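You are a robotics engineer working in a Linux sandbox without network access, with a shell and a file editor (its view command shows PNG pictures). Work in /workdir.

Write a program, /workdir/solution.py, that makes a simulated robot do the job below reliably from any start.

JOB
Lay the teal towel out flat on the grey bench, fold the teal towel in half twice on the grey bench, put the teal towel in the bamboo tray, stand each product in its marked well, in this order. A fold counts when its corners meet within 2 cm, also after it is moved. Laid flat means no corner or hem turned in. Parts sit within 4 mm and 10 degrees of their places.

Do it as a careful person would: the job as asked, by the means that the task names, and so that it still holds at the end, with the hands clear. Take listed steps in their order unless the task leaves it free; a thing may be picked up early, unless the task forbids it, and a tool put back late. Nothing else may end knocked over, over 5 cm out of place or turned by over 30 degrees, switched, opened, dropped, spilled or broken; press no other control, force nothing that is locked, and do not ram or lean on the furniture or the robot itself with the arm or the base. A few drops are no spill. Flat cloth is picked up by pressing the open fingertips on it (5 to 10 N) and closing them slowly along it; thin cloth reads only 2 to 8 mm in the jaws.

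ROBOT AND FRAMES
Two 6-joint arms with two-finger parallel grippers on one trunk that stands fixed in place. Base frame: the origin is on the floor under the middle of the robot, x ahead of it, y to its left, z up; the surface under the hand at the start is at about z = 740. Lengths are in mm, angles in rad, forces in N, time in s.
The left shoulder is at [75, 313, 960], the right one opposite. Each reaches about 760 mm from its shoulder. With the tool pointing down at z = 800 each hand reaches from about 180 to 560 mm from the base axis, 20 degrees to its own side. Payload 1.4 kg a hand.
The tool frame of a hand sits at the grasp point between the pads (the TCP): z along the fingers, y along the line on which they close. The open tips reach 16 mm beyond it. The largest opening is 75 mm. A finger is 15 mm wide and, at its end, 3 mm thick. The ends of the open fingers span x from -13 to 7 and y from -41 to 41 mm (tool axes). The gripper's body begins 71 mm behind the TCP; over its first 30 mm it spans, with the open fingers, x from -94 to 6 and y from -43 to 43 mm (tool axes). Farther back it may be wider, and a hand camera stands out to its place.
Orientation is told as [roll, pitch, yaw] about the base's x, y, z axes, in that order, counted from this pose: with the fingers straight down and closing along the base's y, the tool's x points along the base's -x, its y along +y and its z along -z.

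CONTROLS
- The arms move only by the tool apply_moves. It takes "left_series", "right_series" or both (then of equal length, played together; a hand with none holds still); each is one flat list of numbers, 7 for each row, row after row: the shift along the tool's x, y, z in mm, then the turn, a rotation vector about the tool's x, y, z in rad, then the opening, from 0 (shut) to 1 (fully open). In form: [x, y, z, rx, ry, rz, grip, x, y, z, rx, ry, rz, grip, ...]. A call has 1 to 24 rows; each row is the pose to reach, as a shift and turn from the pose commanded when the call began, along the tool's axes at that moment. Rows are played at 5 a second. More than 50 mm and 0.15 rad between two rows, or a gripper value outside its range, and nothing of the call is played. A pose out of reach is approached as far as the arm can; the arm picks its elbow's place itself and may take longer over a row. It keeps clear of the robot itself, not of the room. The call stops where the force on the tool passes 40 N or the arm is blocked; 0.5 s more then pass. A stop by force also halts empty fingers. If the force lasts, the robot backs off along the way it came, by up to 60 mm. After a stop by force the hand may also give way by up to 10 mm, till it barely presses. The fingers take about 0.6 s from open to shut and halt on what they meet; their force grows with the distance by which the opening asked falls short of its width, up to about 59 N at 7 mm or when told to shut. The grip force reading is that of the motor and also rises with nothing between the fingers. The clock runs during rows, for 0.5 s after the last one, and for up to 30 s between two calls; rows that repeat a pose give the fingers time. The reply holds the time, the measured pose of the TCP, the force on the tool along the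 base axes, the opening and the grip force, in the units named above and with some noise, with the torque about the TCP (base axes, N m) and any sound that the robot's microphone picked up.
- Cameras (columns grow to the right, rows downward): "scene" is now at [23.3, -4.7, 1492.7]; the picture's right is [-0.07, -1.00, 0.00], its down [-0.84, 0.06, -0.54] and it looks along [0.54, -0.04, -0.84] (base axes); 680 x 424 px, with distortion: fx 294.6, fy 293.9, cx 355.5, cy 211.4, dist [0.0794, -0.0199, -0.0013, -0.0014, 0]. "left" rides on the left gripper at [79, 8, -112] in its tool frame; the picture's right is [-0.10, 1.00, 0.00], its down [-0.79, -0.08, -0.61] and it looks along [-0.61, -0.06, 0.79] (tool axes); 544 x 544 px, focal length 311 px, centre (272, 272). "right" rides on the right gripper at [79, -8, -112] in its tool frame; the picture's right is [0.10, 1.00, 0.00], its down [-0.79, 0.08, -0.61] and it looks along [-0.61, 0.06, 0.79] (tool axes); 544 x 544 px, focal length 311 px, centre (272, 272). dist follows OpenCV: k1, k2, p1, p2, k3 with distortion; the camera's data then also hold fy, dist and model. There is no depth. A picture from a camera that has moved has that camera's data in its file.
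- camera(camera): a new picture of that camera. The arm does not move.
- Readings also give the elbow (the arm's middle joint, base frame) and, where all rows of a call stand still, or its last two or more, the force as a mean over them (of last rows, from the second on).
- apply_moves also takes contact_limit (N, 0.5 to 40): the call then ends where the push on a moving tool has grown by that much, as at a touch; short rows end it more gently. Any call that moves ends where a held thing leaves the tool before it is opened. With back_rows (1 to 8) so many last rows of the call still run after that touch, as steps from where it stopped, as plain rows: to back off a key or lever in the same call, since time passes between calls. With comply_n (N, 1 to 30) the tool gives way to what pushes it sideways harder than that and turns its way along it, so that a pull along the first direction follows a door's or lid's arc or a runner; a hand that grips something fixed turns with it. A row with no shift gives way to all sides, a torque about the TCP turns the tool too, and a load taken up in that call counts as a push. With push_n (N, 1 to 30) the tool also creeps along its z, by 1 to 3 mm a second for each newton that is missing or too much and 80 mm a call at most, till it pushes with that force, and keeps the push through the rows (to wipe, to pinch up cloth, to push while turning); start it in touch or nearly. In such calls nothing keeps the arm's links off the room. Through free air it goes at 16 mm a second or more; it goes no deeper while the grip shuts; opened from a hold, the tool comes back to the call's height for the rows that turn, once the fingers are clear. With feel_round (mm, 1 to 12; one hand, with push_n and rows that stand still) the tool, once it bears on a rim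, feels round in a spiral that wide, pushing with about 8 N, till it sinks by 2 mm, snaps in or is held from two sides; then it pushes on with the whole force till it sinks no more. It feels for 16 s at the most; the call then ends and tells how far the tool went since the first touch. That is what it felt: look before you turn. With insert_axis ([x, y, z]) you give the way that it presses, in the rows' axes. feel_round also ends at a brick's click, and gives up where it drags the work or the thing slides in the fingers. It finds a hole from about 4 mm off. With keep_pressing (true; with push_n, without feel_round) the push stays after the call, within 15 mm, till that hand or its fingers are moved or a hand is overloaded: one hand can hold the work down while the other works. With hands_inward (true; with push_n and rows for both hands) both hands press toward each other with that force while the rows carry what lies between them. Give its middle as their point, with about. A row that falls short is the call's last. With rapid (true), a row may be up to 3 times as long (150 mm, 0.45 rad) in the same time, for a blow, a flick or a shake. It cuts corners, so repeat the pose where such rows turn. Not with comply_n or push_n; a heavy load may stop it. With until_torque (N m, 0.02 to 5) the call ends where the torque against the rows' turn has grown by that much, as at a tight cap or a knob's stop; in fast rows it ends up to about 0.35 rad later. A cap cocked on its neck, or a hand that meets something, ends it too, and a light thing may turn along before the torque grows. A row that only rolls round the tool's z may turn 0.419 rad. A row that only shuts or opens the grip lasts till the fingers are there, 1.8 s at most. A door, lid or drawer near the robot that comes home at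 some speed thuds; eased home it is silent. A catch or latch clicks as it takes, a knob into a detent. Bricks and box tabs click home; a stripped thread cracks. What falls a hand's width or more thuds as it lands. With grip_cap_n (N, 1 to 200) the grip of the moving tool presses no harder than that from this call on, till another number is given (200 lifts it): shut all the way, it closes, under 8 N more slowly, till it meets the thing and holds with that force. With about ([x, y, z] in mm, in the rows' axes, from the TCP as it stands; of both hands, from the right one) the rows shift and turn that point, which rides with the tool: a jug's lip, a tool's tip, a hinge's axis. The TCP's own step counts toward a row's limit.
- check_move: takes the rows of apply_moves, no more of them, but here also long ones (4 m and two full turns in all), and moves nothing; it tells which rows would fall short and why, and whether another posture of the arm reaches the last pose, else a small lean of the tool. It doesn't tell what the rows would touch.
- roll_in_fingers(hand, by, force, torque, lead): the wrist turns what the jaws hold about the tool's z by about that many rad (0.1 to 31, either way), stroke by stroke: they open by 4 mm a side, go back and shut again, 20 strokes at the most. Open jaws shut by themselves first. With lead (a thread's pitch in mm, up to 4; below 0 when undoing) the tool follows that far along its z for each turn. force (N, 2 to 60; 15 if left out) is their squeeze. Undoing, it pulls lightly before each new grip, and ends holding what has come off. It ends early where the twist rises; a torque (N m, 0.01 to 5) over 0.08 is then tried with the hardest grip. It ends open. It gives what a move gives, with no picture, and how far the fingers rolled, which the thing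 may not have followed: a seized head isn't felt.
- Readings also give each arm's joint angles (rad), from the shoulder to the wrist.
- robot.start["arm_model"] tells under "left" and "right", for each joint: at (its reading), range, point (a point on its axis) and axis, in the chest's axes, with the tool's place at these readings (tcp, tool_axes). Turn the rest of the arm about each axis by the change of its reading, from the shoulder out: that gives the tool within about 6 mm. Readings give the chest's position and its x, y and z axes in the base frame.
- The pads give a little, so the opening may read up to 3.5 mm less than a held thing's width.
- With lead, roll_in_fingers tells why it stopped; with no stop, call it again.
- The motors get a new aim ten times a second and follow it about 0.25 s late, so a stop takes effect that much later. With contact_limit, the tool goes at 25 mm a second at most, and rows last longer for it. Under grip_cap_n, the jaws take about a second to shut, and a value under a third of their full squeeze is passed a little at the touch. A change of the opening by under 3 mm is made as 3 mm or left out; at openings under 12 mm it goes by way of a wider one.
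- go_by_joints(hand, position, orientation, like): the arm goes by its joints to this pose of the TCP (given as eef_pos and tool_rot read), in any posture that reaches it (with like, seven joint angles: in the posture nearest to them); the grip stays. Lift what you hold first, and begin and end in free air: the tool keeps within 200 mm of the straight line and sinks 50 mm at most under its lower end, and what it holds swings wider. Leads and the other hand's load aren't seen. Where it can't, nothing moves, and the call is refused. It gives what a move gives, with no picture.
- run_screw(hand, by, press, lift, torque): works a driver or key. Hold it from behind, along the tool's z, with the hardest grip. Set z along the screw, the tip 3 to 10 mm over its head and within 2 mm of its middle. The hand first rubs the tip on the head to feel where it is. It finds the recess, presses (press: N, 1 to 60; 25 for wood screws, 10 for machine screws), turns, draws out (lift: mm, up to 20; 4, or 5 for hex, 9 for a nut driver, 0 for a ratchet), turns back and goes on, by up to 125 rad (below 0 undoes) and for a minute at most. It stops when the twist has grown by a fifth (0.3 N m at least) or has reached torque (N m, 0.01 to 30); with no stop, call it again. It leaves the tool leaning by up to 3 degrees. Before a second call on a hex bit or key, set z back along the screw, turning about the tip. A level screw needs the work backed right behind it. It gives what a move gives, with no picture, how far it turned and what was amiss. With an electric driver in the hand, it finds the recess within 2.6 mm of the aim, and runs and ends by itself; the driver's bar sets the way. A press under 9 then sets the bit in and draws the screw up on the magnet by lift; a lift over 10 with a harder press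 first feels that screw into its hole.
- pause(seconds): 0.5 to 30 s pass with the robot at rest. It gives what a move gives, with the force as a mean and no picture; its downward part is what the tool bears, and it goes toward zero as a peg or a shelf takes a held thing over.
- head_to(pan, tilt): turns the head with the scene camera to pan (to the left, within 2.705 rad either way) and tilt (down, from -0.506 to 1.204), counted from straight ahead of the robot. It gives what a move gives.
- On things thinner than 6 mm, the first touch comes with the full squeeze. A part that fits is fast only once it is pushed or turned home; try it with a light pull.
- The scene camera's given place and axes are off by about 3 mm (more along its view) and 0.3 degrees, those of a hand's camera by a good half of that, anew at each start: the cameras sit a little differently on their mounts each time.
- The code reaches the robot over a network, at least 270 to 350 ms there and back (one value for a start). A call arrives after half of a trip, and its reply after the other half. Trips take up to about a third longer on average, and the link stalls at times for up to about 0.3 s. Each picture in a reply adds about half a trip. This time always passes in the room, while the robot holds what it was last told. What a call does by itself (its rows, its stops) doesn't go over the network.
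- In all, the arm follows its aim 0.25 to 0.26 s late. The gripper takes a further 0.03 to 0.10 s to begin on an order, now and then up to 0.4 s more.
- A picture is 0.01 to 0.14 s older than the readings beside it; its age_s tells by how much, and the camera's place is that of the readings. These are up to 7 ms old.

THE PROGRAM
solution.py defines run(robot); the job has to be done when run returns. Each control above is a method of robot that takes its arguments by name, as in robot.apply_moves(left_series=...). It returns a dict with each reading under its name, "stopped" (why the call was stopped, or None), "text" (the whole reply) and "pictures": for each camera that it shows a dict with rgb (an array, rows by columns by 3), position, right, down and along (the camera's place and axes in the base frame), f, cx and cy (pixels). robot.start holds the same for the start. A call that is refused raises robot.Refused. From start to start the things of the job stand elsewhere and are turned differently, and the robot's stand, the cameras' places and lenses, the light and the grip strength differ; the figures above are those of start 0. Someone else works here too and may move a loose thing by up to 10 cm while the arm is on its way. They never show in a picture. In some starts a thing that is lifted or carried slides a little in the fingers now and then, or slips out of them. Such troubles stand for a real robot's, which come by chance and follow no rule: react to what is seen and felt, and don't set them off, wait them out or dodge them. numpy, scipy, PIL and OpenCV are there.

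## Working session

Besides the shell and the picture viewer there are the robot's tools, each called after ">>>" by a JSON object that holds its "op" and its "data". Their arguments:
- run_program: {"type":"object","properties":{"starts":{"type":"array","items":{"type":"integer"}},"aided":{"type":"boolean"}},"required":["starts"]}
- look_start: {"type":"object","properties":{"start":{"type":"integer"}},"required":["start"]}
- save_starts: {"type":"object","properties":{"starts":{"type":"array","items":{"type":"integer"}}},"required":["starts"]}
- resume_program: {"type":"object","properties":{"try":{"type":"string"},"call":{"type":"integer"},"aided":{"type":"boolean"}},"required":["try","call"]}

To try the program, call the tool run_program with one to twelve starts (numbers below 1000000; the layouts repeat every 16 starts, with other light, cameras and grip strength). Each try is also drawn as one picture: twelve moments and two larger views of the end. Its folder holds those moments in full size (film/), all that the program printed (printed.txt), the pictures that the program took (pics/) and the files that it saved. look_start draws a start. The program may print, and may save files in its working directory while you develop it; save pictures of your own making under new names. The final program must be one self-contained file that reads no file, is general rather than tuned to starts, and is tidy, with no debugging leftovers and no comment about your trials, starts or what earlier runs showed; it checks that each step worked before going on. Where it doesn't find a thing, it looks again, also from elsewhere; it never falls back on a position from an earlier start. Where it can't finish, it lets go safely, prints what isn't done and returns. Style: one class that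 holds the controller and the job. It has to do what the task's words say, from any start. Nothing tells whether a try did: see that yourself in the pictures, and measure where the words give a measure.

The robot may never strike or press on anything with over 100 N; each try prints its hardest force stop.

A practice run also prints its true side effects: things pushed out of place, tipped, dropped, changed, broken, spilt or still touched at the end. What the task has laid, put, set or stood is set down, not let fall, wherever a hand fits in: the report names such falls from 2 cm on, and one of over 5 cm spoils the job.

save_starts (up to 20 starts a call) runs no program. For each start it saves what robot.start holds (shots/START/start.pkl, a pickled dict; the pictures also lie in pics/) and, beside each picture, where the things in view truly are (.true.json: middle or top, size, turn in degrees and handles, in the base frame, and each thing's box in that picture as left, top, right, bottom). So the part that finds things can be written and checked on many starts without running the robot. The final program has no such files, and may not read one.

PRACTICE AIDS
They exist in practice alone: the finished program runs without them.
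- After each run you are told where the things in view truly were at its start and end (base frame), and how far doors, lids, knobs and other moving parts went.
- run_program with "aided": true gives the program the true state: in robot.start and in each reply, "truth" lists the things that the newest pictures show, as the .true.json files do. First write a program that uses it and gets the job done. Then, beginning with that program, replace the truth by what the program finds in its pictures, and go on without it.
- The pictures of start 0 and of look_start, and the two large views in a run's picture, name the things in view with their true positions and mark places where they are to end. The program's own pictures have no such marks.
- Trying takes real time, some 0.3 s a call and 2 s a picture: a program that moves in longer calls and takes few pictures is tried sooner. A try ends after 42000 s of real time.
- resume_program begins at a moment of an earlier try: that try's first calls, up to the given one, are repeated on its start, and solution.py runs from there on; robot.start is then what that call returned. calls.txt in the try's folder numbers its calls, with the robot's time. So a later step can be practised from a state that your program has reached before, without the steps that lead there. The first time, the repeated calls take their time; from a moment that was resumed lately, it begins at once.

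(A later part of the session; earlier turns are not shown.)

```bash
cd /workdir; cat src/d_towel.py; cat src/c_see.py; cat dev/x31.py; cat dev/build.py; cat dev/final.py; ls dev tmp | head -150
```

```text
    # -------------------------------------------------------------- seeing the towel

    def towel_outline(self, view, z=CLOTH - 1, folded=False):
        """The towel's outline at height z, anticlockwise in steps of 1 mm, and which of it is in plain view."""
        light = cv2.GaussianBlur(view["rgb"], (0, 0), 0.7) ** 2
        grid = ground(160, 900, -680, 520, z, 1.0)
        pixels = project(view, grid)
        red, green, blue = np.moveaxis(sample(light, pixels), -1, 0)
        clear = sample(view["clear"], pixels) > 0.99
        teal, sheen = ((green > ratio * red + 0.01) & (blue > 0.53 * green) & (blue < 1.4 * green) & clear
                       for ratio in (1.75, 1.2 if folded else 1.75))
        teal = cv2.morphologyEx(teal.astype("u1"), cv2.MORPH_OPEN, np.ones((3, 3)))
        teal = cv2.morphologyEx(teal, cv2.MORPH_CLOSE, np.ones((41, 41))) & sheen  # cloth seen aslant looks pale
        outlines = cv2.findContours(teal, cv2.RETR_EXTERNAL, cv2.CHAIN_APPROX_NONE)[0]
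        if not outlines or max(map(cv2.contourArea, outlines)) < 400:
            return None, None
        cells = max(outlines, key=cv2.contourArea)[::-1, 0]
        plain = cv2.erode(clear.astype("u1"), np.ones((7, 7)))[cells[:, 1], cells[:, 0]]
        points = gaussian_filter1d(grid[cells[:, 1], cells[:, 0]], 1.5, axis=0, mode="wrap")
        run = np.r_[0, np.linalg.norm(np.diff(points, axis=0), axis=1).cumsum()]
        steps = np.arange(0, run[-1])
        return np.array([np.interp(steps, run, column) for column in points.T]).T, np.interp(steps, run, plain) > 0.5

    def towel_corners(self, view, z=CLOTH - 1, folded=False):
        """The outline's corners as (point, inward bearing, merit), the most like a free corner of the towel first."""
        outline, plain = self.towel_outline(view, z, folded)
        if outline is None:
            return []
        ahead, behind = (unit(np.roll(outline, n, 0) - outline) for n in (-18, 18))
        bend = np.degrees(np.arctan2(np.cross(ahead, behind)[:, 2], (ahead * behind).sum(1))) % 360
        corners = []
        for i in np.flatnonzero((bend == minimum_filter1d(bend, 25, mode="wrap")) & (bend < 140)):
            sides, lengths = [], []
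            for way in (1, -1):
                index = (i + way * np.arange(5, 70)) % len(outline)
                seen = outline[index[:np.r_[plain[index], False].argmin()]]
                if len(seen) >= 10:
                    middle = seen[:20].mean(0)
                    along = np.linalg.svd(seen[:20] - middle)[2][0]
                    along *= np.sign(along @ (middle - outline[i]))
                    sides.append((middle, along))
                    lengths.append(np.r_[abs(np.cross(along, seen - middle)[:, 2]) < 3, False].argmin())
            if len(sides) == 2:
                (a, u), (b, v) = sides
                angle = (bearing(v) - bearing(u)) % 360
                point = a + u * np.cross(b - a, v)[2] / np.cross(u, v)[2] if 30 < angle < 150 else outline[i]
                blunt = np.linalg.norm(outline - point, axis=1).min()
                merit = min(lengths) / 2 - 0.7 * max(0, abs(angle - 90) - 8) - 5 * max(0, blunt - 3)
                corners.append((point if blunt < 8 else outline[i], bearing(u) + angle / 2, merit))
        return sorted(corners, key=lambda corner: -corner[2])

    def towel_quad(self, view, layers=1):
        """The outline's four outermost points (near right, far right, far left, near left), the lengths of the
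        sides that start at them, and the outline's share of the open towel's area."""
        outline, _ = self.towel_outline(view, BENCH + 4 * min(layers, 3))
        if outline is None:
            raise Unfinished("the towel isn't to be seen")
        angle = squared(cv2.minAreaRect(outline[:, :2].astype("f4"))[2])
        quad = np.array([outline[(outline @ heading(angle + a)).argmax()] for a in (-135, -45, 45, 135)])
        sides = np.linalg.norm(quad - np.roll(quad, -1, 0), axis=1)
        return quad, sides, cv2.contourArea(outline[:, :2].astype("f4")) / TOWEL ** 2

    def towel_end(self, view, near, outward, across, height):
        """Where the towel's side, seen from beside it, ends in the outward direction; None if not near the point.
        The end is measured in a plane that faces the camera, so that its height matters little."""
        outline, plain = self.towel_outline(view, BENCH + 2, True)
        if outline is None:
            return None
        axes, origin = np.array([outward, across, UP]), at_height(near, BENCH)
        points, eye = (outline - origin) @ axes.T, axes @ (view["eye"] - origin)
        end = 0
        for window in (70, 32):
            side = points[abs(points[:, 0] - end + window) < window / 2, 1].min(initial=99)
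            sight = np.array([0, side - eye[1], height - eye[2]])
            profile = eye + (points - eye) * ((sight @ sight) / ((points - eye) @ sight))[:, None]
            reach = np.where(np.hypot(profile[:, 1] - side, profile[:, 2] - height) < 16, profile[:, 0], -999)
            end = reach.max()
        return near + end * outward + side * across if np.hypot(end, side) < 60 and plain[reach.argmax()] else None

    def corner_spread(self, view, quad, index):
        """How far apart the layers' corners look at one corner of the folded towel, from a view straight down on it:
        the widest distance among the outline's corners there and the corner of the top layer."""
        grid = ground(-100, 35, -100, 35, 0, 0.5)
        points = quad[index] + grid[..., :2] @ unit(quad[index] - quad[[index - 1, index - 3]])
        log = cv2.GaussianBlur(np.log(sample(view["rgb"], project(view, points)) + 0.03), (0, 0), 1.3)
        red, green, blue = np.moveaxis(log, -1, 0)
        teal = (green - red > 0.12) & (green - blue < 0.4) & (green - blue > -0.25)
        teal = cv2.morphologyEx(teal.astype("u1"), cv2.MORPH_OPEN, np.ones((3, 3)))
        if not teal[60:130, 60:130].any():
            return np.inf
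        gx, gy = (cv2.Sobel(green - cv2.GaussianBlur(green, (0, 0), 3), -1, i, 1 - i) for i in (1, 0))
        lines = np.linalg.norm(cv2.GaussianBlur(np.dstack([gx * gx - gy * gy, 2 * gx * gy]), (0, 0), 2), axis=2)
        plain = cv2.distanceTransform(teal & (lines < 9 * np.median(lines[teal > 0])), cv2.DIST_L2, 5) > 8.5
        faces, pieces = (cv2.connectedComponents(mask.astype("u1"))[1] for mask in (plain, teal))
        top, whole = (grid[labels == np.bincount(labels[60:130, 60:130].ravel(), minlength=2)[1:].argmax() + 1]
                      for labels in (faces, pieces))
        if not len(top):
            return np.inf
        ends = np.array([whole[(whole @ heading(angle)).argmax()] for angle in range(-5, 96, 5)])
        sharp = (np.linalg.norm(ends[2:] - ends[:-2], axis=1) < 4) & (ends[1:-1].min(1) > -50)
        corners = np.r_[ends[1:-1][sharp], [top[(top @ heading(45)).argmax()] + (5.5, 3.5, 0)]]
        return np.linalg.norm(corners[:, None] - corners, axis=2).max()
    # -------------------------------------------------------------- pictures

    def look(self, camera):
        """A new picture, white-balanced on the bench, with the camera's true place."""
        picture = self.robot.camera(camera=camera)["pictures"][camera]
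        view = {
            "camera": camera,
            "given": (np.array(picture["position"], float),
                      np.array([picture[axis] for axis in ("right", "down", "along")], float).T),
            "focal": np.array([picture["f"], picture.get("fy", picture["f"])]),
            "centre": np.array([picture["cx"], picture["cy"]]) - 0.5,
            "dist": picture.get("dist", [0] * 5),
            "slack": np.zeros(6),
        }
        rgb = np.asarray(picture["rgb"], "f4")
        clear = np.ones(rgb.shape[:2], "u1")
        if camera in HANDS:
            view["read"] = self.read_pose(camera)
        self.aim_camera(view)
        for hand in HANDS:
            for part in self.arm_parts(hand, hand == camera):
                if hand == camera or ((part - view["eye"]) @ view["axes"][:, 2]).min() > 20:
                    cv2.fillConvexPoly(clear, cv2.convexHull(project(view, part).astype("i4")), 0)
        view["clear"] = clear.astype("f4")
        pixels = project(view, ground(200, 900, -500, 500, BENCH, 8))
        colours = sample(rgb, pixels)[sample(view["clear"], pixels) > 0.99]
        if len(colours) < 20:
            colours = rgb.reshape(-1, 3)
        darkest = colours.min(1)
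        view["rgb"] = rgb / np.median(colours[darkest >= 0.8 * np.percentile(darkest, 95)], 0).clip(20)
        return view

    def overlook(self):
        """A picture of the whole bench with the hands out of the way."""
        self.park()
        return self.look("scene")

    def arm_parts(self, hand, own_view):
        """Points whose convex hulls cover the arm; for its own camera only the gripper."""
        p, R = self.pose(hand)
        half = self.gap(hand) / 2
        parts = [[(x, y, z) for x in (12, -96) for y in (-46, 46) for z in (-66, -130)]]
        for side in (-1, 1):
            parts.append([(x, side * (half + y), 17) for x in (6, -8) for y in (-2, 4)]
                         + [(x, side * (half + y), z) for x in (12, -82) for y in (-2, 27) for z in (-48, -72)])
        parts = [np.array(part) @ R.T + p for part in parts]
        if not own_view:
            joints = [*arm_joints(hand, p, R)[0][1:5], R @ [-44, 0, -110] + p]
            links = [(*pair, 48) for pair in zip(joints, joints[1:])] + [(joints[3], R @ [92, 0, -115] + p, 24)]
            ball = unit(np.indices((3, 3, 3)).reshape(3, -1).T - 1.0)
            parts += [np.r_[a + radius * ball, b + radius * ball] for a, b, radius in links]
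        return parts

    def aim_camera(self, view):
        """Set the view's eye and axes from its given place and the calibration, and for a hand its true pose."""
        eye, axes = view["given"]
        camera = view["camera"]
        mount = self.mounts[camera]
        if camera in HANDS:
            p, R = view["read"]
            true_p, true_R = self.true_pose(camera, p, R)
            eye, axes = true_p + true_R @ R.T @ (eye - p), true_R @ R.T @ axes
        view["eye"] = eye + axes @ mount[:3] + view["slack"][:3]
        view["axes"] = turn(view["slack"][3:]) @ axes @ turn(mount[3:])
        if camera in HANDS:
            twist = turn(view["slack"][3:])
            view["tool"] = eye + view["slack"][:3] + twist @ (true_p - eye), twist @ true_R

    # -------------------------------------------------------------- fitting edge models to pictures

    def trace(self, view, spots, across, span, contrast=None):
        """Search span pixels to each side of these spots for an edge with the given contrast, or with any. Gives
        the edges' pixels, their strengths (0 where there is none), and where the spot is in plain view."""
        step = max(0.5, span / 20)
        offsets = np.arange(-span - 3 * step, span + 3.1 * step, step)
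        pixels = spots[:, None] + offsets[:, None] * across[:, None]
        if ("light", step) not in view:
            view["light", step] = cv2.GaussianBlur(view["rgb"] ** 2, (0, 0), 1.4 * step)
        light = sample(view["light", step], pixels)
        clear = sample(view["clear"], pixels) > 0.99
        rise = (light[:, 4:] - light[:, :-4]) * (clear[:, 4:] & clear[:, :-4])[..., None]
        if contrast is None:
            weight = 0.7 / (light[:, 5:-1] + light[:, 1:-5] + 0.03)
            steps = [np.linalg.norm(weight * part, axis=2) for part in (rise[:, :-2], rise[:, 1:-1], rise[:, 2:])]
        else:
            steps = [(contrast[:, None] * part).sum(2) for part in (rise[:, :-2], rise[:, 1:-1], rise[:, 2:])]
        before, peak, after = steps
        offsets, rows = offsets[3:-3], np.arange(len(spots))
        strong = (peak >= before) & (peak > after) & (peak > 0.05) & (before > 0) & (after > 0)
        best = (strong * np.minimum(peak, 0.6 if contrast is None else 0.3) * (1 - 0.5 * (offsets / span) ** 2)).argmax(1)
        before, peak, after = before[rows, best], peak[rows, best], after[rows, best]
        shift = offsets[best] + step / 2 * (before - after) / np.minimum(before - 2 * peak + after, -1e-6)
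        visible = clear[:, len(offsets) // 2 + 3]
        return spots + shift[:, None] * across, peak * (strong[rows, best] & visible), visible

    def match_edges(self, view, name, span):
        """Search for a thing's expected edges; gives points, pixels and directions, and how many are in view."""
        candidates, normals, contrast, coarse = EDGES[name]
        if view["camera"] == "scene":
            span = min(span, 4)
        pose = self.things[name]
        candidates, normals = placed(pose, candidates), placed((0, 0, pose[2]), normals)
        spots = project(view, candidates)
        along = project(view, candidates[:, 0] + 0.1 * np.cross(UP, normals)) - spots[:, 0]
        across = unit(along[:, ::-1] * [1, -1])
        across *= np.sign(((project(view, candidates[:, 0] + 0.1 * normals) - spots[:, 0]) * across).sum(1))[:, None]
        outermost = np.arange(len(spots)), (spots * across[:, None]).sum(2).argmax(1)
        pixels, strength, visible = self.trace(view, spots[outermost], across, span, contrast)
        visible &= coarse | (span <= 8)
        if name == "bench" and view["camera"] == "scene":
            visible &= normals[:, 0] > -0.5  # the robot's own deck hides the near edge
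        found = visible & (strength > 0)
        return candidates[outermost][found], pixels[found], across[found], visible.sum()

    def fit(self, views, names, spans, calibrate=(), still=False, slack=1.0):
        """Fit the named things' edges to the views, by moving the things (unless they are still), each view's
        camera within its slack, and the cameras to calibrate. Gives each view's share of edges that match."""
        hands = [hand for hand in HANDS if hand in calibrate]
        blocks = {name: (self.things[name], np.array([30, 30, 10]) * (1e-5 if still else 1)) for name in names}
        for i, view in enumerate(views):
            blocks[i] = view["slack"], slack * np.repeat([1, 0.003], 3)
        for camera in calibrate:
            blocks["mount", camera] = self.mounts[camera], np.repeat([1.2, 0.002] if camera in HANDS else [2, 0.003], 3)
        for hand in hands:
            blocks["joints", hand] = self.errors[hand], [0.02, 0.05, 0.06, 0.07, 0.04, 0.04] + [0.015] * 4
        ends = np.cumsum([len(values) for values, _ in blocks.values()])
        columns = {key: slice(end - len(blocks[key][0]), end) for key, end in zip(blocks, ends)}
        prior = np.diag(1 / np.concatenate([sigma for _, sigma in blocks.values()]) ** 2)
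        for hand in hands:  # the joints' errors mostly cancel out at the fingertips
            p = np.array([400, 300 * SIDE[hand], 780])
            pivots, axes, shares, _ = arm_joints(hand, p, facing())
            shift = np.cross(axes, p - pivots).T @ shares / 5
            prior[columns["joints", hand], columns["joints", hand]] += shift.T @ shift
        counts = np.zeros((len(views), len(names), 2))
        for span in spans:
            matches = {(i, name): self.match_edges(view, name, span) for i, view in enumerate(views) for name in names}
            for _ in range(3):
                system = prior.copy()
                slope = prior @ np.concatenate([values * (key not in names) for key, (values, _) in blocks.items()])
                steps = {name: self.things[name].copy() for name in names}
                for (i, name), (points, pixels, across, visible) in matches.items():
                    error, rows = self.edge_errors(views[i], i, name, points, pixels, across, calibrate)
                    jacobian = np.zeros((len(error), len(prior)))
                    for key, part in rows.items():
                        jacobian[:, columns[key]] = part
                    weight = (1 + (error / (0.3 * span)) ** 2) ** -2 / (0.6 * span) ** 2
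                    system += jacobian.T @ (jacobian * weight[:, None])
                    slope += jacobian.T @ (weight * error)
                    counts[i, names.index(name)] = (abs(error) < 1).sum(), visible
                change = np.linalg.solve(system, -slope)
                for key, (values, _) in blocks.items():
                    values += change[columns[key]]
                for view in views:
                    self.aim_camera(view)
                for (i, name), (points, *rest) in matches.items():
                    matches[i, name] = placed(self.things[name], relative(steps[name], points)), *rest
        return counts[..., 0].sum(1) / np.maximum(counts[..., 1].sum(1), 40)

    def lock_on(self, view, names):
        """A first guess at an arm's errors: of several tries, the one whose edges fit its picture best."""
        hand, best = view["camera"], (-1, None)
        for pitch in np.radians([0, -3, 3]):
            for side in np.radians([0, -2.5, 2.5]):
                self.errors[hand][:] = np.r_[-0.45 * side, 0.7 * pitch, -0.9 * pitch, 1.2 * pitch, side, np.zeros(5)]
                self.mounts[hand][:] = view["slack"][:] = 0
                self.aim_camera(view)
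                share = self.fit([view], names, (24, 14, 8, 5, 3), [hand], still=True)[0]
                if share > best[0]:
                    best = share, self.errors[hand].copy()
        self.errors[hand][:] = best[1]
        self.mounts[hand][:] = view["slack"][:] = 0
        self.aim_camera(view)
        return best[0]

    def edge_errors(self, view, index, name, points, pixels, across, calibrate):
        """How far the points lie from their edges, in pixels, and how that changes with each block of unknowns."""
        error, *nudged = (((project(view, points + d) - pixels) * across).sum(1)
                          for d in np.vstack([np.zeros(3), 0.01 * np.eye(3)]))
        push = (np.array(nudged) - error).T / 0.01
        twist = np.cross(points - view["eye"], push)
        spin = np.radians(np.cross(points - at_height(self.things[name], 0), push)[:, 2])
        rows = {name: np.c_[push[:, :2], spin], index: -np.c_[push, twist]}
        camera = view["camera"]
        if camera in calibrate:
            rows["mount", camera] = -np.c_[push @ view["axes"], twist @ view["axes"]]
            if camera in HANDS:
                pivots, axes, shares, _ = arm_joints(camera, *view["read"])
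                rows["joints", camera] = -(np.cross(points[:, None] - pivots, push[:, None]) * axes).sum(2) @ shares
        return error, rows

    # -------------------------------------------------------------- finding the furniture

    def find_bench(self, view):
        """The bench's pose, from its far edge and its two side edges."""
        grid = ground(450, 1400, -1000, 1000, BENCH, 4)
        grey = sample(view["rgb"], project(view, grid)).min(2) > 0.5
        grey = cv2.morphologyEx(grey.astype("u1"), cv2.MORPH_OPEN, np.ones((9, 9)))
        outline = max(cv2.findContours(grey, cv2.RETR_EXTERNAL, cv2.CHAIN_APPROX_NONE)[0], key=cv2.contourArea)[:, 0]
        outline = grid[outline[:, 1], outline[:, 0]]
        best = (0, None)
        for yaw in np.arange(-20, 20.5, 0.5):
            x, y, _ = placed((0, 0, -yaw), outline).T
            xs, ys = np.arange(400, 800, 4), np.arange(-300, 300, 4)
            far = (abs(x - 425 - xs[:, None]) < 8).sum(1)
            sides = (abs(abs(y - ys[:, None]) - 595) < 8).sum(1)
            if far.max() + sides.max() > best[0]:
                centre = placed((0, 0, yaw), [xs[far.argmax()], ys[sides.argmax()], 0])
                best = far.max() + sides.max(), np.array([centre[0], centre[1], yaw])
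        return best[1]

    def find_wooden(self, view, name):
        """The pose of the tray or the caddy that fits a level view of the bench best, near the last one if any."""
        scale = 0.4

        def detail(rgb):
            log = np.log(rgb.astype("f4") + 0.06)
            layers = np.dstack([log.mean(2), 1.5 * (log[..., 0] - log[..., 1]), 1.5 * (log[..., 2] - log[..., 1])])
            wide = 12 if name == "caddy" else 30
            return cv2.GaussianBlur(layers, (0, 0), 2 * scale) - cv2.GaussianBlur(layers, (0, 0), wide * scale)

        size = 270 if name == "caddy" else 370
        window = (100, 1000, -750, 650)
        if name in self.things:
            window = self.things[name][[0, 0, 1, 1]] + np.array([-1, 1, -1, 1]) * (size / 2 + 115)
        grid = ground(*window, CADDY_TOP, 1 / scale)
        level = detail(sample(view["rgb"], project(view, grid), 0.8))
        patch = ground(-size / 2, size / 2, -size / 2, size / 2, 0, 1 / scale)
        best = (-1, None)
        for yaw in range(0, 360 if name == "caddy" else 90, 5):
            x, y, _ = np.moveaxis(placed((0, 0, -yaw), patch), -1, 0)
            model = np.full(patch.shape, 0.9)
            model[(abs(x) < 100) & (abs(y) < 65) if name == "caddy" else np.maximum(abs(x), abs(y)) < 120] = WOOD
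            for well_x, well_y, radius, colour in WELLS.values() if name == "caddy" else ():
                model[np.hypot(x - well_x, y - well_y) < radius] = WOOD / 2
                model[(abs(x - well_x) < 25.5) & (abs(y - label_row(well_y)) < 6)] = colour
            _, score, _, (column, row) = cv2.minMaxLoc(cv2.matchTemplate(level, detail(model), cv2.TM_CCORR_NORMED))
            if score > best[0]:
                best = score, np.array([*(grid[row, column, :2] + size / 2), yaw], float)
        return best[1]

    # -------------------------------------------------------------- calibrating

    def viewpoint(self, hand, target, distance, yaw=0, tilt=20, roll=0):
        """A pose from which the hand's camera sees the target clear of the fingers; yaw counts from the arm."""
        R = facing(bearing(target - arm_base(hand)) + yaw, tilt, roll)
        return target - R @ (distance * np.array([-0.22, 0, 0.975]) + [79, 8 * SIDE[hand], -112]), R

    def survey(self, names=("tray", "caddy")):
        """Find the tray or the caddy in the scene camera's picture, if need be with the head turned aside."""
        def fits(name):
            return name in self.things and self.fit([view], [name], (4, 4, 2))[0] > 0.45

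        pan, tilt = self.head
        known = {name: pose.copy() for name, pose in self.things.items()}
        for aside in (0, 0.3, -0.3):
            if aside:
                self.reading = self.robot.head_to(pan=pan + aside, tilt=tilt)
            view = self.overlook()
            if "bench" not in self.things:
                known["bench"] = self.things["bench"] = self.find_bench(view)
            for name in names:
                if not fits(name):
                    self.things[name] = self.find_wooden(view, name)
            missing = [name for name in names if not fits(name)]
            if not missing:
                break
            self.things = {name: pose.copy() for name, pose in known.items()}
        if aside:
            self.reading = self.robot.head_to(pan=pan, tilt=tilt)
        if missing:
            raise Unfinished(f"the {missing[0]} isn't to be seen")
        return view

    def calibrate(self):
        """Measure both arms' errors and the cameras' mounts from a few pictures of the furniture."""
        views = [self.survey()]
        self.fit(views, FURNITURE, (4, 4, 2))
        targets = {"left": at_height(self.things["caddy"], 760), "right": at_height(self.things["tray"], 760)}
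        angles = {"left": [(340, 0, 35, 0), (280, -60, 20, 30), (280, 60, 20, -30)],
                  "right": [(330, 0, 10, 0), (300, 80, 10, -20), (320, -40, 20, 20)]}
        for i in range(3):
            self.travel({hand: self.viewpoint(hand, targets[hand], *angles[hand][i]) for hand in HANDS})
            for hand in HANDS:
                views.append(self.look(hand))
                if i == 0:
                    self.lock_on(views[-1], FURNITURE)
        return self.fit(views, FURNITURE, (14, 8, 5, 3, 2, 2), HANDS + ("scene",))

def main(j,s):
    towel_hooks(j,s,720)
    j.calibrate(); s.mark('cal')
    while True:
        print(j.do_towel(),int(j.reading['clock']),end=' '); s.mark('stowed%d'%s.n)
        if j.reading['clock']>600: break
        j.stow(-1)
"build.py EXPERIMENT [RUNPREFIX MARK] -> solution.py"
import sys,glob,pickle
src=''.join(open(f).read() for f in sorted(glob.glob('/workdir/src/*.py')))
if len(sys.argv)>1:
    S=[]
    for pre,mark in zip(sys.argv[2::2],sys.argv[3::2]):
        for d in sorted(glob.glob(f'/workdir/runs/{pre}*')):
            try: st=pickle.load(open(d+'/states.pkl','rb')).get(mark)
            except Exception: continue
            if st:
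                calls={int(l.split()[0]):l for l in open(d+'/calls.txt') if l[0].isdigit()}; n=st[0]
                while 'camera' in calls.get(n,''): n-=1
                S.append((n,st[1],d.split('/')[-1])); print(d.split('/')[-1],n,end='; ')
    src+=f'\nSTATES={S!r}\n'+open('/workdir/dev/dbg.py').read()+open('/workdir/dev/hooks.py').read()+open(f'/workdir/dev/{sys.argv[1]}.py').read()
compile(src,'s','exec'); open('/workdir/solution.py','w').write(src)
"final.py [OUT] -> the program without the debugging calls"
import glob,re,sys
src=''.join(open(f).read() for f in sorted(glob.glob('/workdir/src/*.py')))
src=''.join(l for l in src.splitlines(True) if not re.search(r'self\.robot\.(p|note|found|done|tw|gap|again|held|hung|top)\(',l))
src=src.rstrip('\n')+'\n\n\ndef run(robot):\n    Job(robot).run()\n'
compile(src,'s','exec'); open(sys.argv[1] if len(sys.argv)>1 else '/workdir/solution.py','w').write(src)
print(len(src.splitlines()),'lines; long:',[i+1 for i,l in enumerate(src.splitlines()) if len(l)>120])
dev:
base.py
base2.py
build.py
cache_held.py
caddy.py
clear.py
dbg.py
e1.py
e2.py
e3.py
e4.py
e5.py
e6.py
e7.py
ends.py
f1tab.py
final.py
flog.sh
geo.py
grid.py
hands.py
held.py
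heldeval.py
hooks.py
ins.py
kin.py
lay.py
mont.py
off.py
peeks.py
pfind.py
pplan.py
rolls.py
seq.py
showheld.py
showlook.py
showsight.py
sighteval.py
tabs.py
top.py
track.py
trackstat.py
v1.py
v2.py
v3.py
v4.py
v5.py
v6.py
wlog.py
x1.py
x10.py
x11.py
x12.py
x13.py
x14.py
x15.py
x16.py
x17.py
x18.py
x19.py
x2.py
x20.py
x21.py
x22.py
x23.py
x24.py
x25.py
x26.py
x27.py
x28.py
x29.py
x3.py
x30.py
x31.py
x4.py
x5.py
x6.py
x7.py
x8.py
x9.py
zoom.py

tmp:
a.png
b.png
cal0.pkl
cal10.pkl
cal11.pkl
cal13.pkl
cal2.pkl
cal3.pkl
cal7.pkl
cg.py
cl.py
cl2.py
cv.py
dec.py
dec2.py
e.py
e1.py
e2.py
e3.py
e4.py
e70.py
ed.py
ev.py
f1z.py
f2g.py
f2p.py
f2q.py
f2r.pkl
f2r.py
f2s.py
f2z.py
final.py
fl.py
fm.py
hc.pkl
hc.py
hd.py
he.py
hg.py
hg2.py
hg3.py
hg4.py
hg5.py
hgA.npy
hv.py
jaw.py
jaw2.py
kin.py
kink.py
l.py
len.py
ln.py
m0.png
m1.png
m2.py
m3.py
m4.py
mk2.py
mv.py
o0.txt
o1.txt
o2.txt
oc.py
p1.py
p2.py
p3.py
```

```bash
cd /workdir; cat tmp/fl.py; cat tmp/f2g.py; ls runs | tail -30; for i in 198 200 202 207; do echo == $i; cat runs/085_start$i/printed.txt; done
```

```text
"fl.py WHERE RUN[:lo:hi]... top views of scene pictures"
exec(open('/workdir/dev/off.py').read())
def scenes(run,pat,cams=('scene',)):
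    lo,hi=0,9999
    if ':' in run: run,lo,hi=run.split(':'); lo,hi=int(lo),int(hi)
    d=glob.glob(f'/workdir/runs/{run.replace("_","_*")}')[0]
    st,log=pickle.load(open(d+'/log.pkl','rb')); f=Fake(st if 'left_eef_pos' in st else next(q[2] for q in log if 'left_eef_pos' in q[2])); j=Job(f)
    for n,k,r,state,where,i in log:
        if 'left_eef_pos' in r: j.reading=r
        if n=='camera' and k['camera'] in cams and any(p in '/'.join(where) for p in pat.split(',')) and lo<=i<=hi:
            j.errors,j.mounts,j.things,_=pickle.loads(state); f.nxt=r; v=j.look(k['camera']); v['n']=i; v['run']=d[-3:]; v['where']=where
            v['c']=next((np.array(t['own_corners']) for t in r.get('truth',[]) if t['name']=='teal towel'),None)
            yield j,v
def topview(v,step=2.2,y0=-60):
    g=ground(150,640,y0-245,y0+245,744,step).transpose(1,0,2)[::-1,::-1]
    im=np.ascontiguousarray((sample(v['rgb'],project(v,g))[...,::-1]*230).clip(0,255).astype('u1'))
    if v['c'] is not None:
        for k,c in enumerate(locate(v,project(v,v['c']),744)): cv2.circle(im,(int((g[0,0,1]-c[1])/step),int((g[0,0,0]-c[0])/step)),2,[(0,0,255),(0,255,255)][k%2],-1)
    cv2.putText(im,f"{v['run']}:{v['n']} {v.get('txt','')}",(2,11),0,0.4,(0,0,0),1,cv2.LINE_AA)
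    return im
if __name__=='__main__':
    ims=[]
    for run in sys.argv[2:]:
        for j,v in scenes(run,sys.argv[1]):
            a=j.towel_quad(v)[2]; v['txt']='%d'%(100*a)
            if v['n']>15 and a>float(os.environ.get('A',0)): ims.append(topview(v,float(os.environ.get('S',2.5))))
    sheet(ims,int(os.environ.get('W',9))); print(len(ims))
import glob,re,sys,numpy as np
R=[]
for d in sorted(glob.glob('runs/0[789]*')):
    try: L=open(d+'/out.txt').read().split('\n')
    except: continue
    if int(d[5:8])<int(sys.argv[1]): continue
    g={}; o=None; w={}
    for l in L:
        m=re.search(r'(rise/take_edge|drape/fold) (.) tips.*gap ([\d.]+)',l)
        if m: g.setdefault(m[2],[]).append(float(m[3]))
        m=re.search(r'cam left look/fold/fold_twice (\[\[.*\]\])',l)
        if m: pre=np.array(eval(m[1]))
        m=re.search(r'^W left .*None \[(.*?)\]',l)
        if m: tip=np.array(m[1].split(),float)
        if l.startswith('TW 2'):
            c=np.array(eval(l[l.rindex('[['):])); r=np.argsort(c[:,0]); o=sorted(r[:2],key=lambda i:c[i,2])+sorted(r[2:],key=lambda i:-c[i,2]); s=c[o]; g={}
        if l.startswith('TW 4') and g and o:
            c=np.array(eval(l[l.rindex('[['):]))[o]; e=np.linalg.norm(c[:,None,:2]-c[:,:2],axis=-1).max(); p=pre[o]
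            if 'l' in g and len(g['l'])>3 and e<300: R.append([int(d[5:8]),int(d[-3:]),len(g['l'])-4,g['l'][-4],g['l'][-1],s[0,0]-s[1,0],s[2,0]-s[3,0],s[2,1]-s[3,1],tip[0],*(p[0,0]-p[2:,0]+tip[0]),*(c[0,0]-c[1:,0]),*(c[1:,1]-c[0,1]),e])
            g={}
R=np.array(R); print('run st n gap0 gap1 | BA CD CDy | tip Cpre Dpre | B C D | By Cy Dy | e')
for r in R[np.argsort(R[:,3])]: print('%d %d %d %.1f %.1f | %3d %3d %3d | %d %3d %3d | %3d %3d %3d | %3d %3d %3d | %d'%tuple(r))
082_start193
082_start194
082_start195
082_start196
082_start197
083_start197
084_start194
084_start198
084_start199
084_start200
084_start201
084_start202
084_start203
084_start204
084_start205
084_start206
084_start207
084_start208
085_start198
085_start199
085_start200
085_start201
085_start202
085_start203
085_start204
085_start205
085_start206
085_start207
085_start208
085_start209
== 198
 33 R18/3n1+L24/5 95  97 f1 [[6,-29],[-21,1]] m22 m38|r38:5 l38:2 AGAIN 239  83  86 R22/4n1.....-L12/4 83  90 R20/3 77  99 f1 [[0,-34],[-29,-8]] m34r38:1 l38:5 AGAIN 590  33 R14/4n1...... 37 R7/45 37 R4/5n1.+L18/4 89 EXC RuntimeError('long')
== 200
 33 R17/4n1+L30/4 86  90  91  93  96  100 f1 [[13,-4],[-14,6]] m19 m16| [[12,-4],[7,-5],[-133,-128]] 191 m11 h17| [[11,-5],[10,-3],[-146,-124]] 197 m13 h30|r34:0 r40:3 l38:0 l44:5 AGAIN 483  90  92  98 f1 [[11,0],[-15,5]] m19 m6| [[11,0],[13,-4],[-29,-5]] 42 m38 h-9| [[12,-1],[15,-4],[7,-4]] 16 m10 h23|r34:0 r40:8 r33:4 l38:0 l44:0 l50:11 l43:7 AGAIN 812  26 EXC RuntimeError('long')
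== 202
 33 R16/5n1+L26/3 75  89  89  92  92  93  93  94 b0EXC TypeError('tuple indices must be integers or slices, not numpy.bool')
== 207
 33 R19/4n1+L32/4 79  84  96  99 f1 [[13,-6],[-16,7]] m20 m17| [[15,-5],[14,-10],[-2,-17]] 21 m23 h12| [[14,-7],[15,-10],[7,-12]] 17 m16 h18|TRAY[-7,-5] [[16,-4],[21,-5],[9,-9]] 22 m18 h12|True 360 TRAY[-7,-5] [[16,-4],[21,-5],[9,-9]] 22 m14 h-15|r34:0 r40:5 R10/5n0-L13/4 72  76  98  101 f1 [[13,-7],[-21,3]] m25 m17| [[12,-7],[-8,4],[-21,6]] 35 m34 h5| [[12,-8],[-6,6],[-14,9]] 32 m32 h-0|r34:0 r40:1 l38:2 AGAIN 782  33 EXC RuntimeError('long')
```

```bash
cd /workdir; cat dev/dbg.py dev/hooks.py dev/off.py dev/x28.py; for i in 199 201 203 204 205 206 208 209; do echo; echo == $i; cat runs/085_start$i/printed.txt; done
```

```text
import pickle, time, traceback
np.set_printoptions(suppress=True,linewidth=220,precision=1)
class Spy:
    def __init__(s,robot): s.r=robot; s.start=robot.start; s.Refused=robot.Refused; s.log=open('log.tmp','wb'); s.n=0; s.truth={}; s.job=None; s.out=open('out.txt','w'); s.states={}; s.t0=time.time()
    def p(s,*a): print(*a,file=s.out,flush=True)
    def __getattr__(s,name):
        def f(**k):
            import sys
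            fr=sys._getframe(1); where=[]
            while fr and len(where)<7: where.append(fr.f_code.co_name); fr=fr.f_back
            where=[w for w in where if w not in('play','move','f','run','main','<module>','<dictcomp>','<listcomp>')][:3]
            r=getattr(s.r,name)(**k); s.n+=1; j=s.job
            pickle.dump((name,k,r,j and pickle.dumps((j.errors,j.mounts,j.things,j.products)),where,s.n),s.log)
            for t in r.get('truth',[]): s.truth[t['name']]=t
            if name=='camera':
                t={t['name']:t for t in r.get('truth',[])}.get('teal towel')
                s.p(s.n,'cam',k['camera'],'/'.join(where),*([np.array(t['own_corners']).astype(int).tolist(),t['top_z'],t['lies_open']] if t and SHOW_TOWEL else []))
            if name=='apply_moves' and j:
                old=j.reading; j.reading=r
                x=[l for l in r['text'].split('\n') if l and not l.startswith(('left_','right_','clock','chest','head','left joints','right joints','stops so far'))]
                for h in HANDS:
                    if h+'_series' in k:
                        p,R=j.pose(h); q,Q=j.aim(h)
                        s.p(s.n,r['clock'],'/'.join(where),h[0],'tips',j.tips(h),'err',p-q,np.degrees(rotvec(R@Q.T)),'F',r[h+'_contact_force'],'gap',r[h+'_finger_gap'])
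                if x: s.p('     >>',x)
                j.reading=old
            return r
        return f
    def mark(s,tag):
        j=s.job; s.states[tag]=(s.n,pickle.dumps({k:v for k,v in j.__dict__.items() if k!='robot' and not callable(v)})); s.p('==== MARK',tag,s.n,j.reading.get('clock'),round(time.time()-s.t0))
    def save(s):
        s.log.close(); f=open('log.tmp','rb'); L=[]
        while f.peek(1): L.append(pickle.load(f))
        open('log.tmp','wb').close()
        pickle.dump((s.start,L),open('log.pkl','wb')); pickle.dump(s.states,open('states.pkl','wb'))
SHOW_TOWEL=True
def run(robot):
    spy=Spy(robot); global STATE; STATE=None
    if STATES and robot.start.get('clock',1)>0:
        def far(st):
            r=pickle.loads(st[1])['reading']
            if 'left_eef_pos' in robot.start: return sum(np.abs(np.array(r[k])-robot.start[k]).sum() for k in('left_eef_pos','right_eef_pos','clock'))
            return np.abs(np.array(next(iter(robot.start['pictures'].values()))['position'])-pickle.loads(st[1]).get('_eye',0)).sum()
        STATE=min(STATES,key=far); spy.p('RESUME',STATE[2],far(STATE),list(robot.start)[:8])
    if STATE:
        j=Job.__new__(Job); j.__dict__.update(pickle.loads(STATE[1])); j.robot=spy; spy.n=STATE[0]
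    else: j=Job(spy)
    spy.job=j
    try: main(j,spy)
    except Exception as e: print('EXC',repr(e)[:150]); spy.p(traceback.format_exc())
    spy.save()
ORD={}
def fmt(x): return str(np.round(x).astype(int).tolist()).replace(' ','')
def towel_hooks(j,s,limit):
    def corners(): return np.array(s.truth['teal towel']['own_corners'])
    def tw(layers,q,L,a): s.p('TW',layers,q.round().tolist(),L.round(),round(a,3),corners().tolist()); ORD['q']=q; s.mark('tw%d'%s.n)
    def gap(i,h,g,hid=0):
        c=corners(); s.p('PEEK',{11:'f1',17:'f2',22:'tray'}[round(h-BENCH)],'right',s.n,g)
        if h==BENCH+11:
            if i==3:
                r=np.argsort(c[:,1]); R=sorted(r[:2],key=lambda i:c[i,2]); Lf=sorted(r[2:],key=lambda i:c[i,2]); ORD['o']=[R[0],R[1],Lf[1],Lf[0]]
                A,B,C,D=c[ORD['o']]; u=unit(at_height(A+B-C-D,0)); F=np.array([u,np.cross(u,UP)]).T
                print('f1',fmt([(B-A)@F,(C-D)@F*[-1,1]]),end='')
            print(' m%.0f'%g,end='' if i==3 else '|')
        else:
            A,B,C,D=c[ORD.get('o',[0,1,2,3])]; q=ORD['q']; q=np.roll(q,3-np.linalg.norm(q-c.mean(0),axis=1).argmin(),0); yaw=bearing(q[1]+q[2]-q[0]-q[3]); F=np.array([-heading(yaw),heading(yaw+90)]).T
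            x=fmt(np.array([B-A,C-A,D-A])@F); d=np.linalg.norm(c[:,None,:2]-c[:,:2],axis=-1).max()
            print('TRAY'+fmt(relative(j.things['tray']*[1,1,0]+[0,0,squared(j.things['tray'][2])],q.mean(0))[:2]) if h==BENCH+22 else '',x,'%.0f m%.0f h%.0f'%(d,g,hid),end='|')
    def again():
        print('AGAIN',int(j.reading['clock']),end=' '); s.mark('again%d'%s.n)
    def held(c):
        h='left' if j.holds('left') or j.pose('left')[0][2]<880 else 'right'
        s.p('HOLD',h,s.n,round(c[2]),j.gap(h)); ORD['new']=h
        print('%s%d/%.0f'%(h[0].upper(),c[2],j.gap(h)),end='')
    def hung(c):
        T=corners(); d=np.linalg.norm(T-j.tips('right'),axis=1); k=d.argmin(); s.p('HANG',s.n,d.round(),c)
        if ORD.pop('new',0)=='right': print('n%d'%(d<60).sum(),end='')
        if c is None: print('.',end='')
        else:
            e=np.linalg.norm(T[:,:2]-c[0][:2],axis=1); print('+' if e.min()<18 and (e.argmin()-k)%2 else '-',end='')
    def top(h,o): print('%s%d:%.0f'%(h[0],o,j.gap(h)),end=' ')
    s.__dict__.update(top=top,tw=tw,gap=gap,again=again,held=held,hung=hung)
    p=s.p
    def guard(*a):
        p(*a)
        if a[0]=='BRUSH': print('b%d'%a[1],end='')
        if a[0]=='FLAT':
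            print(' %d'%(100*a[1]),end=' ')
            if j.reading['clock']>limit: raise RuntimeError('long')
    s.p=guard
"offline access to logged pictures"
import pickle,sys,glob,time,os
import numpy as np
np.set_printoptions(suppress=True,linewidth=200,precision=2)
exec(''.join(open(f).read() for f in sorted(glob.glob('/workdir/src/*.py'))))
class Fake:
    def __init__(s,st): s.start=st
    def camera(s,camera): return s.nxt
def views_of(run,job=None):
    st,log=pickle.load(open(f'/workdir/runs/{run}/log.pkl','rb')); f=Fake(st); j=job or Job(f if 'left_eef_pos' in st else Fake(next(q[2] for q in log if 'left_eef_pos' in q[2]))); j.robot=f; V=[]; T={}
    for i,(n,k,r,*_) in enumerate(log):
        if 'left_eef_pos' in r: j.reading=r
        if n=='camera':
            f.nxt=r; v=j.look(k['camera']); v['n']=i+1; v['truth']={t['name']:t for t in r.get('truth',[])}; V.append(v); T.update(v['truth'])
    return j,V,T
def show(v,k=1):
    im=(v['rgb'][...,::-1]*190).clip(0,255).astype('u1')
    return cv2.resize(im,None,fx=k,fy=k,interpolation=cv2.INTER_CUBIC) if k!=1 else im.copy()
def sheet(ims,W=4,f='/workdir/tmp/a.png',S=None):
    if S: ims=[cv2.resize(i,(S,S*i.shape[0]//i.shape[1]),interpolation=cv2.INTER_AREA) for i in ims]
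    h=max(i.shape[0] for i in ims); w=max(i.shape[1] for i in ims)
    ims=[cv2.copyMakeBorder(i,0,h-i.shape[0],0,w-i.shape[1],0) for i in ims]
    while len(ims)%W: ims.append(ims[0]*0)
    cv2.imwrite(f,np.vstack([np.hstack(ims[i:i+W]) for i in range(0,len(ims),W)]))
def tru(s,name):
    t=next(t for k,t in s.truth.items() if 'small '+name in k); c=s.truth['facial caddy']
    return np.array(t['centre'])-placed([*c['centre'][:2],c['yaw']],(*WELLS[name][:2],CADDY_TOP+SHAPES[name][1]/2)),t['tilt']
def hooks(j,s):
    def note(name,off=None,axis=None,held=None,share=None,slack=None):
        t,tilt=tru(s,name)
        if off is None: s.p('PLUNGE',t,tilt); s.__dict__['tries']=s.__dict__.get('tries',0)+1; return
        mid=off+SHAPES[name][1]/2*(axis-UP)
        s.p('NOTE',name,'foot',off,'true',t,'ERR',mid-t,'tilt',round(np.degrees(np.arccos(min(1,axis[2]))),1),tilt,'held',held[:3],round(share,2),slack[:3],np.degrees(slack[3:]),j.things['caddy'])
    def found(name,pose,scores):
        t=next(t for k,t in s.truth.items() if 'small '+name in k)
        s.p('FOUND',name,pose[:3]-t['centre'],round(np.degrees(np.arccos(pose[5]))),t['tilt'],scores.round(2).tolist())
    def done(name,tilt,ok):
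        t,a=tru(s,name); good=abs(t[2]+14)<2 and a<5
        print(name[:2],s.__dict__.pop('tries',0),*([] if ok and good else [ok,t.round(),a]),end='|'); s.mark('done '+name)
        if j.reading['clock']>ORD['t']+700: raise RuntimeError('long')
    s.__dict__.update(note=note,found=found,done=done)
def main(j,s):
    global SHOW_TOWEL
    towel_hooks(j,s,620); hooks(j,s)
    j.calibrate(); s.mark('cal')
    try: print(j.do_towel(),int(j.reading['clock']),end=' ')
    except RuntimeError: print('LONG',end=' ')
    s.mark('stowed'); SHOW_TOWEL=False; ORD['t']=j.reading['clock']
    j.stand_products(); j.park(); print('END',int(j.reading['clock']))

== 199
 33 R16/6n1+L20/5 83  91  87  99 f1 [[5,-5],[-33,2]] m30r38:0 r44:0 r50:7 r43:4 l38:3 AGAIN 299  87  91  87  95 b1EXC TypeError('tuple indices must be integers or slices, not numpy.bool')

== 201
 33 R19/4n1+L29/4 69 R19/5n1+R10/5n1+R11/4n1-L16/74-L4/7 61  97  100 f1 [[7,-8],[-22,5]] m24 m12| [[9,-7],[-3,-4],[-15,-14]] 25 m22 h2| [[10,-6],[-1,2],[-6,-2]] 17 m14 h12|TRAY[4,5] [[7,-5],[3,5],[-11,1]] 19 m15 h-10|True 504 TRAY[4,5] [[7,-5],[3,5],[-11,1]] 19 m16 h4|r34:0 r40:4 R10/4n0+L32/4 74  76 R29/5n1..+L14/4 82 EXC RuntimeError('long')

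== 203
 33 R19/4n1+L23/4 88  92  97  98 f1 [[10,-8],[-17,5]] m22 m16|AGAIN 226  47 R22/4n0+L19/4 76  77 R21/5n1-L5/7 29 R10/3n0..+L30/4 60 R31/4n1.-R21/4n1+L7/0.-L8/5 60 R21/2n1.+L14/1 35 R18/2n0-L5/4 42 EXC RuntimeError('long')

== 204
 33 R22/5n1+L20/4 88  94 b0EXC TypeError('tuple indices must be integers or slices, not numpy.bool')

== 205
 34 R21/5n1+L21/5 93  97 b0EXC TypeError('tuple indices must be integers or slices, not numpy.bool')

== 206
 33 R20/5n1+L26/4 86  93  97  100 f1 [[11,-5],[-15,4]] m19 m15| [[10,-3],[9,-5],[-9,-14]] 21 m24 h6| [[10,-6],[10,-6],[-1,-3]] 12 m13 h19|TRAY[8,-3] [[8,-3],[9,0],[-7,2]] 16 m14 h8|True 413 TRAY[7,-3] [[8,-3],[9,0],[-7,2]] 16 m8 h5|r34:4 R10/4n0.-L16/4 41 R18/5n1.-L11/5 71  98 f1 [[7,3],[-15,-1]] m18 m5| [[7,3],[8,-4],[-17,10]] 29 m25 h6| [[7,1],[15,-5],[-8,8]] 26 m28 h10|r34:3 l38:6 l31:4 AGAIN 859  81 EXC RuntimeError('long')

== 208
 33 R15/4n1+L21/4 79  88 R19/5n1+R12/4n1-L15/4 55 R27/4n0-L13/5 52 R32/4n1-R31/4n1+R22/4n1.. 31 R25/3n1+L7/3 81  84  82  94 b3EXC TypeError('tuple indices must be integers or slices, not numpy.bool')

== 209
 33 R17/5n1+L28/5 91  97 f1 [[12,-7],[-19,-3]] m21 m15| [[11,-6],[2,5],[-6,7]] 21 m23 h7| [[11,-7],[4,2],[-8,9]] 25 m26 h-12|r34:4 l38:0 l44:4 AGAIN 325  90  93  97 f1 [[16,-5],[-19,0]] m23 m19| [[17,-5],[9,-3],[-2,-1]] 20 m20 h19| [[16,-7],[12,-1],[0,1]] 17 m18 h7|TRAY[12,-6] [[8,-4],[8,2],[-8,3]] 18 m14 h9|True 591 TRAY[12,-6] [[8,-4],[8,2],[-8,3]] 18 m7 h13|r34:0 r40:0 r46:4 R10/4n0.-L20/3 34 R22/5n1+L9/3 72 EXC RuntimeError('long')
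```

```bash
cd /workdir; for d in runs/07[7-9]* runs/08[0-2]*; do echo; echo -n "${d#runs/}: "; head -c 900 $d/printed.txt | tr '\n' ' '; done
```

```text
077_start178:  [[5,2],[0,2],[-21,-4]] 27 m29| S [0,0] [[5,2,7],[0,2,23],[-21,-5,18]]|press [0,0] [[6,2,6],[2,1,21],[-21,-5,17]]|closed25 [-10,-4] [[8,0,6],[7,-1,21],[-12,-2,17]]|up [-1,-2] [[6,2,6],[7,5,16],[-15,3,17]]| [[6,2],[7,5],[-15,3]] 22 m23| S [-1,-2] [[6,2,6],[7,5,16],[-15,3,17]]|press [-1,-2] [[6,2,6],[8,4,16],[-15,3,17]]|closed19 [-10,-4] [[8,0,7],[13,4,14],[-10,4,21]]|up [11,-3] [[7,2,7],[7,4,18],[-14,4,18]]|
078_start181:  [[7,1],[-13,3],[-31,6]] 39 m44| S [0,0] [[7,1,10],[-13,2,13],[-31,5,18]]|press [0,0] [[7,0,7],[-14,3,12],[-35,4,21]]|closed26 [-12,0] [[8,-1,7],[1,-6,38],[-13,-4,34]]|up [9,-4] [[11,-2,9],[-5,4,12],[-23,7,17]]| [[11,-3],[-5,4],[-23,8]] 35 m40| S [9,-4] [[11,-2,9],[-5,4,12],[-23,7,17]]|press [9,-4] [[11,-2,5],[-7,4,12],[-26,7,16]]|closed26 [-1,-3] [[10,-5,4],[0,-9,37],[-10,-3,27]]|up [20,-11] [[10,-1,9],[-4,6,18],[-21,9,17]]|
079_start184: [[-158,-71,14],[-159,-76,1],[155,-75,-5],[147,-67,0]] pinch7.8 [-132,-71,18] [[0,-6,-13],[263,-6,-17],[251,2,-14]]| w7.6 [-102,-71,-55] [[0,-3,-11],[200,-12,-13],[184,-7,-11]]| w7.6 [-18,-59,-140] [[16,-15,-4],[36,-14,-1],[47,-26,41]]| w7.6 [5,-52,-119] [[40,-21,0],[46,-20,5],[20,-36,23]]| w7.5 [96,-51,-23] [[37,-25,1],[40,-26,11],[10,-38,21]]| end [443,36,-201] [[37,-25,1],[41,-26,10],[10,-38,21]]|49 
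080_start184: EXC AttributeError("Can't get local object 'main.<locals>.<lambda>'") 
081_start184: f1 [[-1,-6],[-8,-8]] m0 m0|up [250,-92,752] [-23,2,8] [-1,-12,-1]|up [279,-78,746] [-5,1,16] [0,-12,-2]| [[6,3],[11,-8],[-6,-1]] 18 m22|TRAY[1,-12] [[5,4],[13,-7],[-3,4]] 20 m23|
082_start186:  33 R18/5n1+L25/3 85  92  93  96 f1 [[5,-4],[-7,4]] m11 m8| [[11,0],[4,8],[-12,10]] 25 m25 h-7| [[11,-2],[8,7],[-13,13]] 29 m29 h-9|AGAIN 360  25 R32/5n0-R26/4n0+L16/4 47 R32/3n1.....+L-3/7 44 LONG se 1|to 1|ey 2|cr 1|ma 1|cl 1|END 977 
082_start187:  34 R20/4n1+L23/4 94  97 f1 [[11,-16],[-16,-1]] m20AGAIN 200  51 R32/4n0-R17/4n1-L3/8 53 R17/4n1-L24/4 51 R30/4n1+L9/7 51 R32/75 51 R30/2n1.-L6/1 35 R15/75 35 R-10/4n1... 43 LONG ey 1|cr 0 False [-229.   87.  -12.] 0|ma 1|se 1|cr 1|cl 1|to 1|END 1018 
082_start188:  33 R19/5n1+L18/4 93  97 f1 [[6,-1],[-10,-7]] m14 m6| [[8,11],[11,-4],[-16,15]] 33 m21 h4| [[6,10],[14,-3],[-11,16]] 32 m31 h-14|AGAIN 271  25 R14/75 25 R12/6n1.-L9/4 45 R29/5n1.+R17/4n1.+L9/6 93  98 AGAIN 564  61  97 LONG ma 1|cl 1|cr 1|se 1|ey 1|to 1|END 897 
082_start189:  33 R18/4n1+L15/6 89  96  97  98  100 f1 [[0,7],[-15,10]] m21AGAIN 236  51  47 R18/45 47 R12/4 47 R25/4n0.....-L6/4 54 R32/1n1+L31/4 31 R16/45 31 R1/4n1-L22/4 46 R29/5n1+L6/2 38 LONG ey 1|cr 1|se 1|ma 1|to 1|cl 1|END 969 
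082_start190:  33 R20/4n1+L22/3 82  90  92  97 f1 [[3,8],[-12,8]] m15 m4| [[-8,27],[-7,13],[-41,24]] 48 m44 h-18|AGAIN 310  26 R20/4n0+L17/4 39 R32/5n1-R11/4n1+L9/1 30 R29/4n1+R7/4n1+L27/4 82  90  94  38 LONG ma 1|cr 1|ey 1|se 1|to 1|cl 1|END 933 
082_start191:  33 R14/5n1+L30/3 78  84 R15/5n1-L19/0...+L12/10 41 R11/45 41 R6/4n1..-L0/8 33 R15/75 33 R-7/8n0..-L20/4 35 R15/3 35 R8/3 33 R32/5n1-L12/4 63 LONG ey 1|cr 1|ma 1|se 1|to 1|cl 1|END 996 
082_start192:  33 R19/4n1+L25/4 88  96 f1 [[5,-57],[-8,-57]] m34AGAIN 171  50  46 R31/4n0..-L16/3 61  96  100 f1 [[2,9],[-11,5]] m15 m6| [[8,6],[22,5],[-8,15]] 31 m29 h7| [[9,7],[27,5],[14,12]] 27 m17 h22|AGAIN 534  25 R15/6n0....-L27/5 36 LONG cr 1|ma 1|ey 1|se 0 False [-217.   54.  -12.] 0|se 1|to 1|cl 1|END 1062 
082_start193:  34 R23/4n1+L22/6 91  96  97  96  99  100 f1 [[2,-1],[-7,2]] m11 m5| [[4,9],[-1,5],[-21,6]] 25 m7 h31| [[4,9],[5,8],[-13,14]] 19 m20 h0|AGAIN 342  25 R32/4n0..-L18/2 50  98  101  102  100  102  102  100  102  102 LONG ma 1|cl 1|cr 1|se 1|to 1|ey 1|END 949 
082_start194:  33 R18/4n1+L18/5 93  98 f1 [[-5,-2],[-7,-19]] m22AGAIN 161  52  51 R32/3n0-L10/7 53  53  53  53 R32/4n1-L18/3 49 R15/4n1+L25/4 47 R23/5n1.+R18/4n1+L9/3 99 f1 [[4,-1],[-8,2]] m12 m5| [[11,-1],[6,2],[-16,1]] 27 m24 h5| [[11,-2],[9,0],[-9,5]] 22 m21 h2|AGAIN 732  25 LONG ey 1|cr 1|se 1|to 1|ma 1|EXC Unfinished('not in its well: cleanser') 
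082_start195:  33 R18/6n1+L21/4 80  90  91  95  99 f1 [[-2,-4],[-7,-7]] m14 m7| [[10,-4],[16,0],[1,3]] 16 m18 h18| [[9,-5],[16,-1],[0,9]] 19 m22 h13|AGAIN 360  26 R23/5n0...... 24 R22/4n0-L10/0-R21/4n0-R23/4n0-R21/4n0-L26/5 36 R24/4n1.-R9/3n1.+L20/5 87 LONG ma 1|cr 1|to 1|cl 1|ey 1|se 1|END 1127 
082_start196:  34 R18/5n1+L19/1 49 R24/4 28 R14/3n1.-R17/3n1+R12/3n1+L18/3 101 f1 [[2,3],[-5,2]] m10 m4| [[-5,9],[-7,9],[-24,12]] 26 m25 h-7| [[-4,9],[-4,11],[-23,18]] 30 m30 h-11|AGAIN 472  26 R28/5n0....+L32/4 26 R21/5n1....+L27/5 78 LONG ma 1|cl 1|cr 1|se 1|to 1|ey 1|END 1047 
082_start197:  33 R20/4n1+L21/6 89  96 f1 [[7,-1],[-13,15]] m18 m7| [[8,5],[33,-15],[20,-26]] 36 m31 h11| [[7,3],[33,-15],[20,-20]] 36 m31 h13|AGAIN 270  27 R18/5n0.-L21/4 44 R29/4n1-L21/6 68  96  98  98  97  98  98  97  100 LONG cl 1|ma 0 False [-364. -173.  -16.] 89|ma 0 False [-363. -171.  -16.] 89|ma 2 False [-373. -173.  -15.] 0|cr 1|ey 1|to 1|EXC RuntimeError('long') 
```

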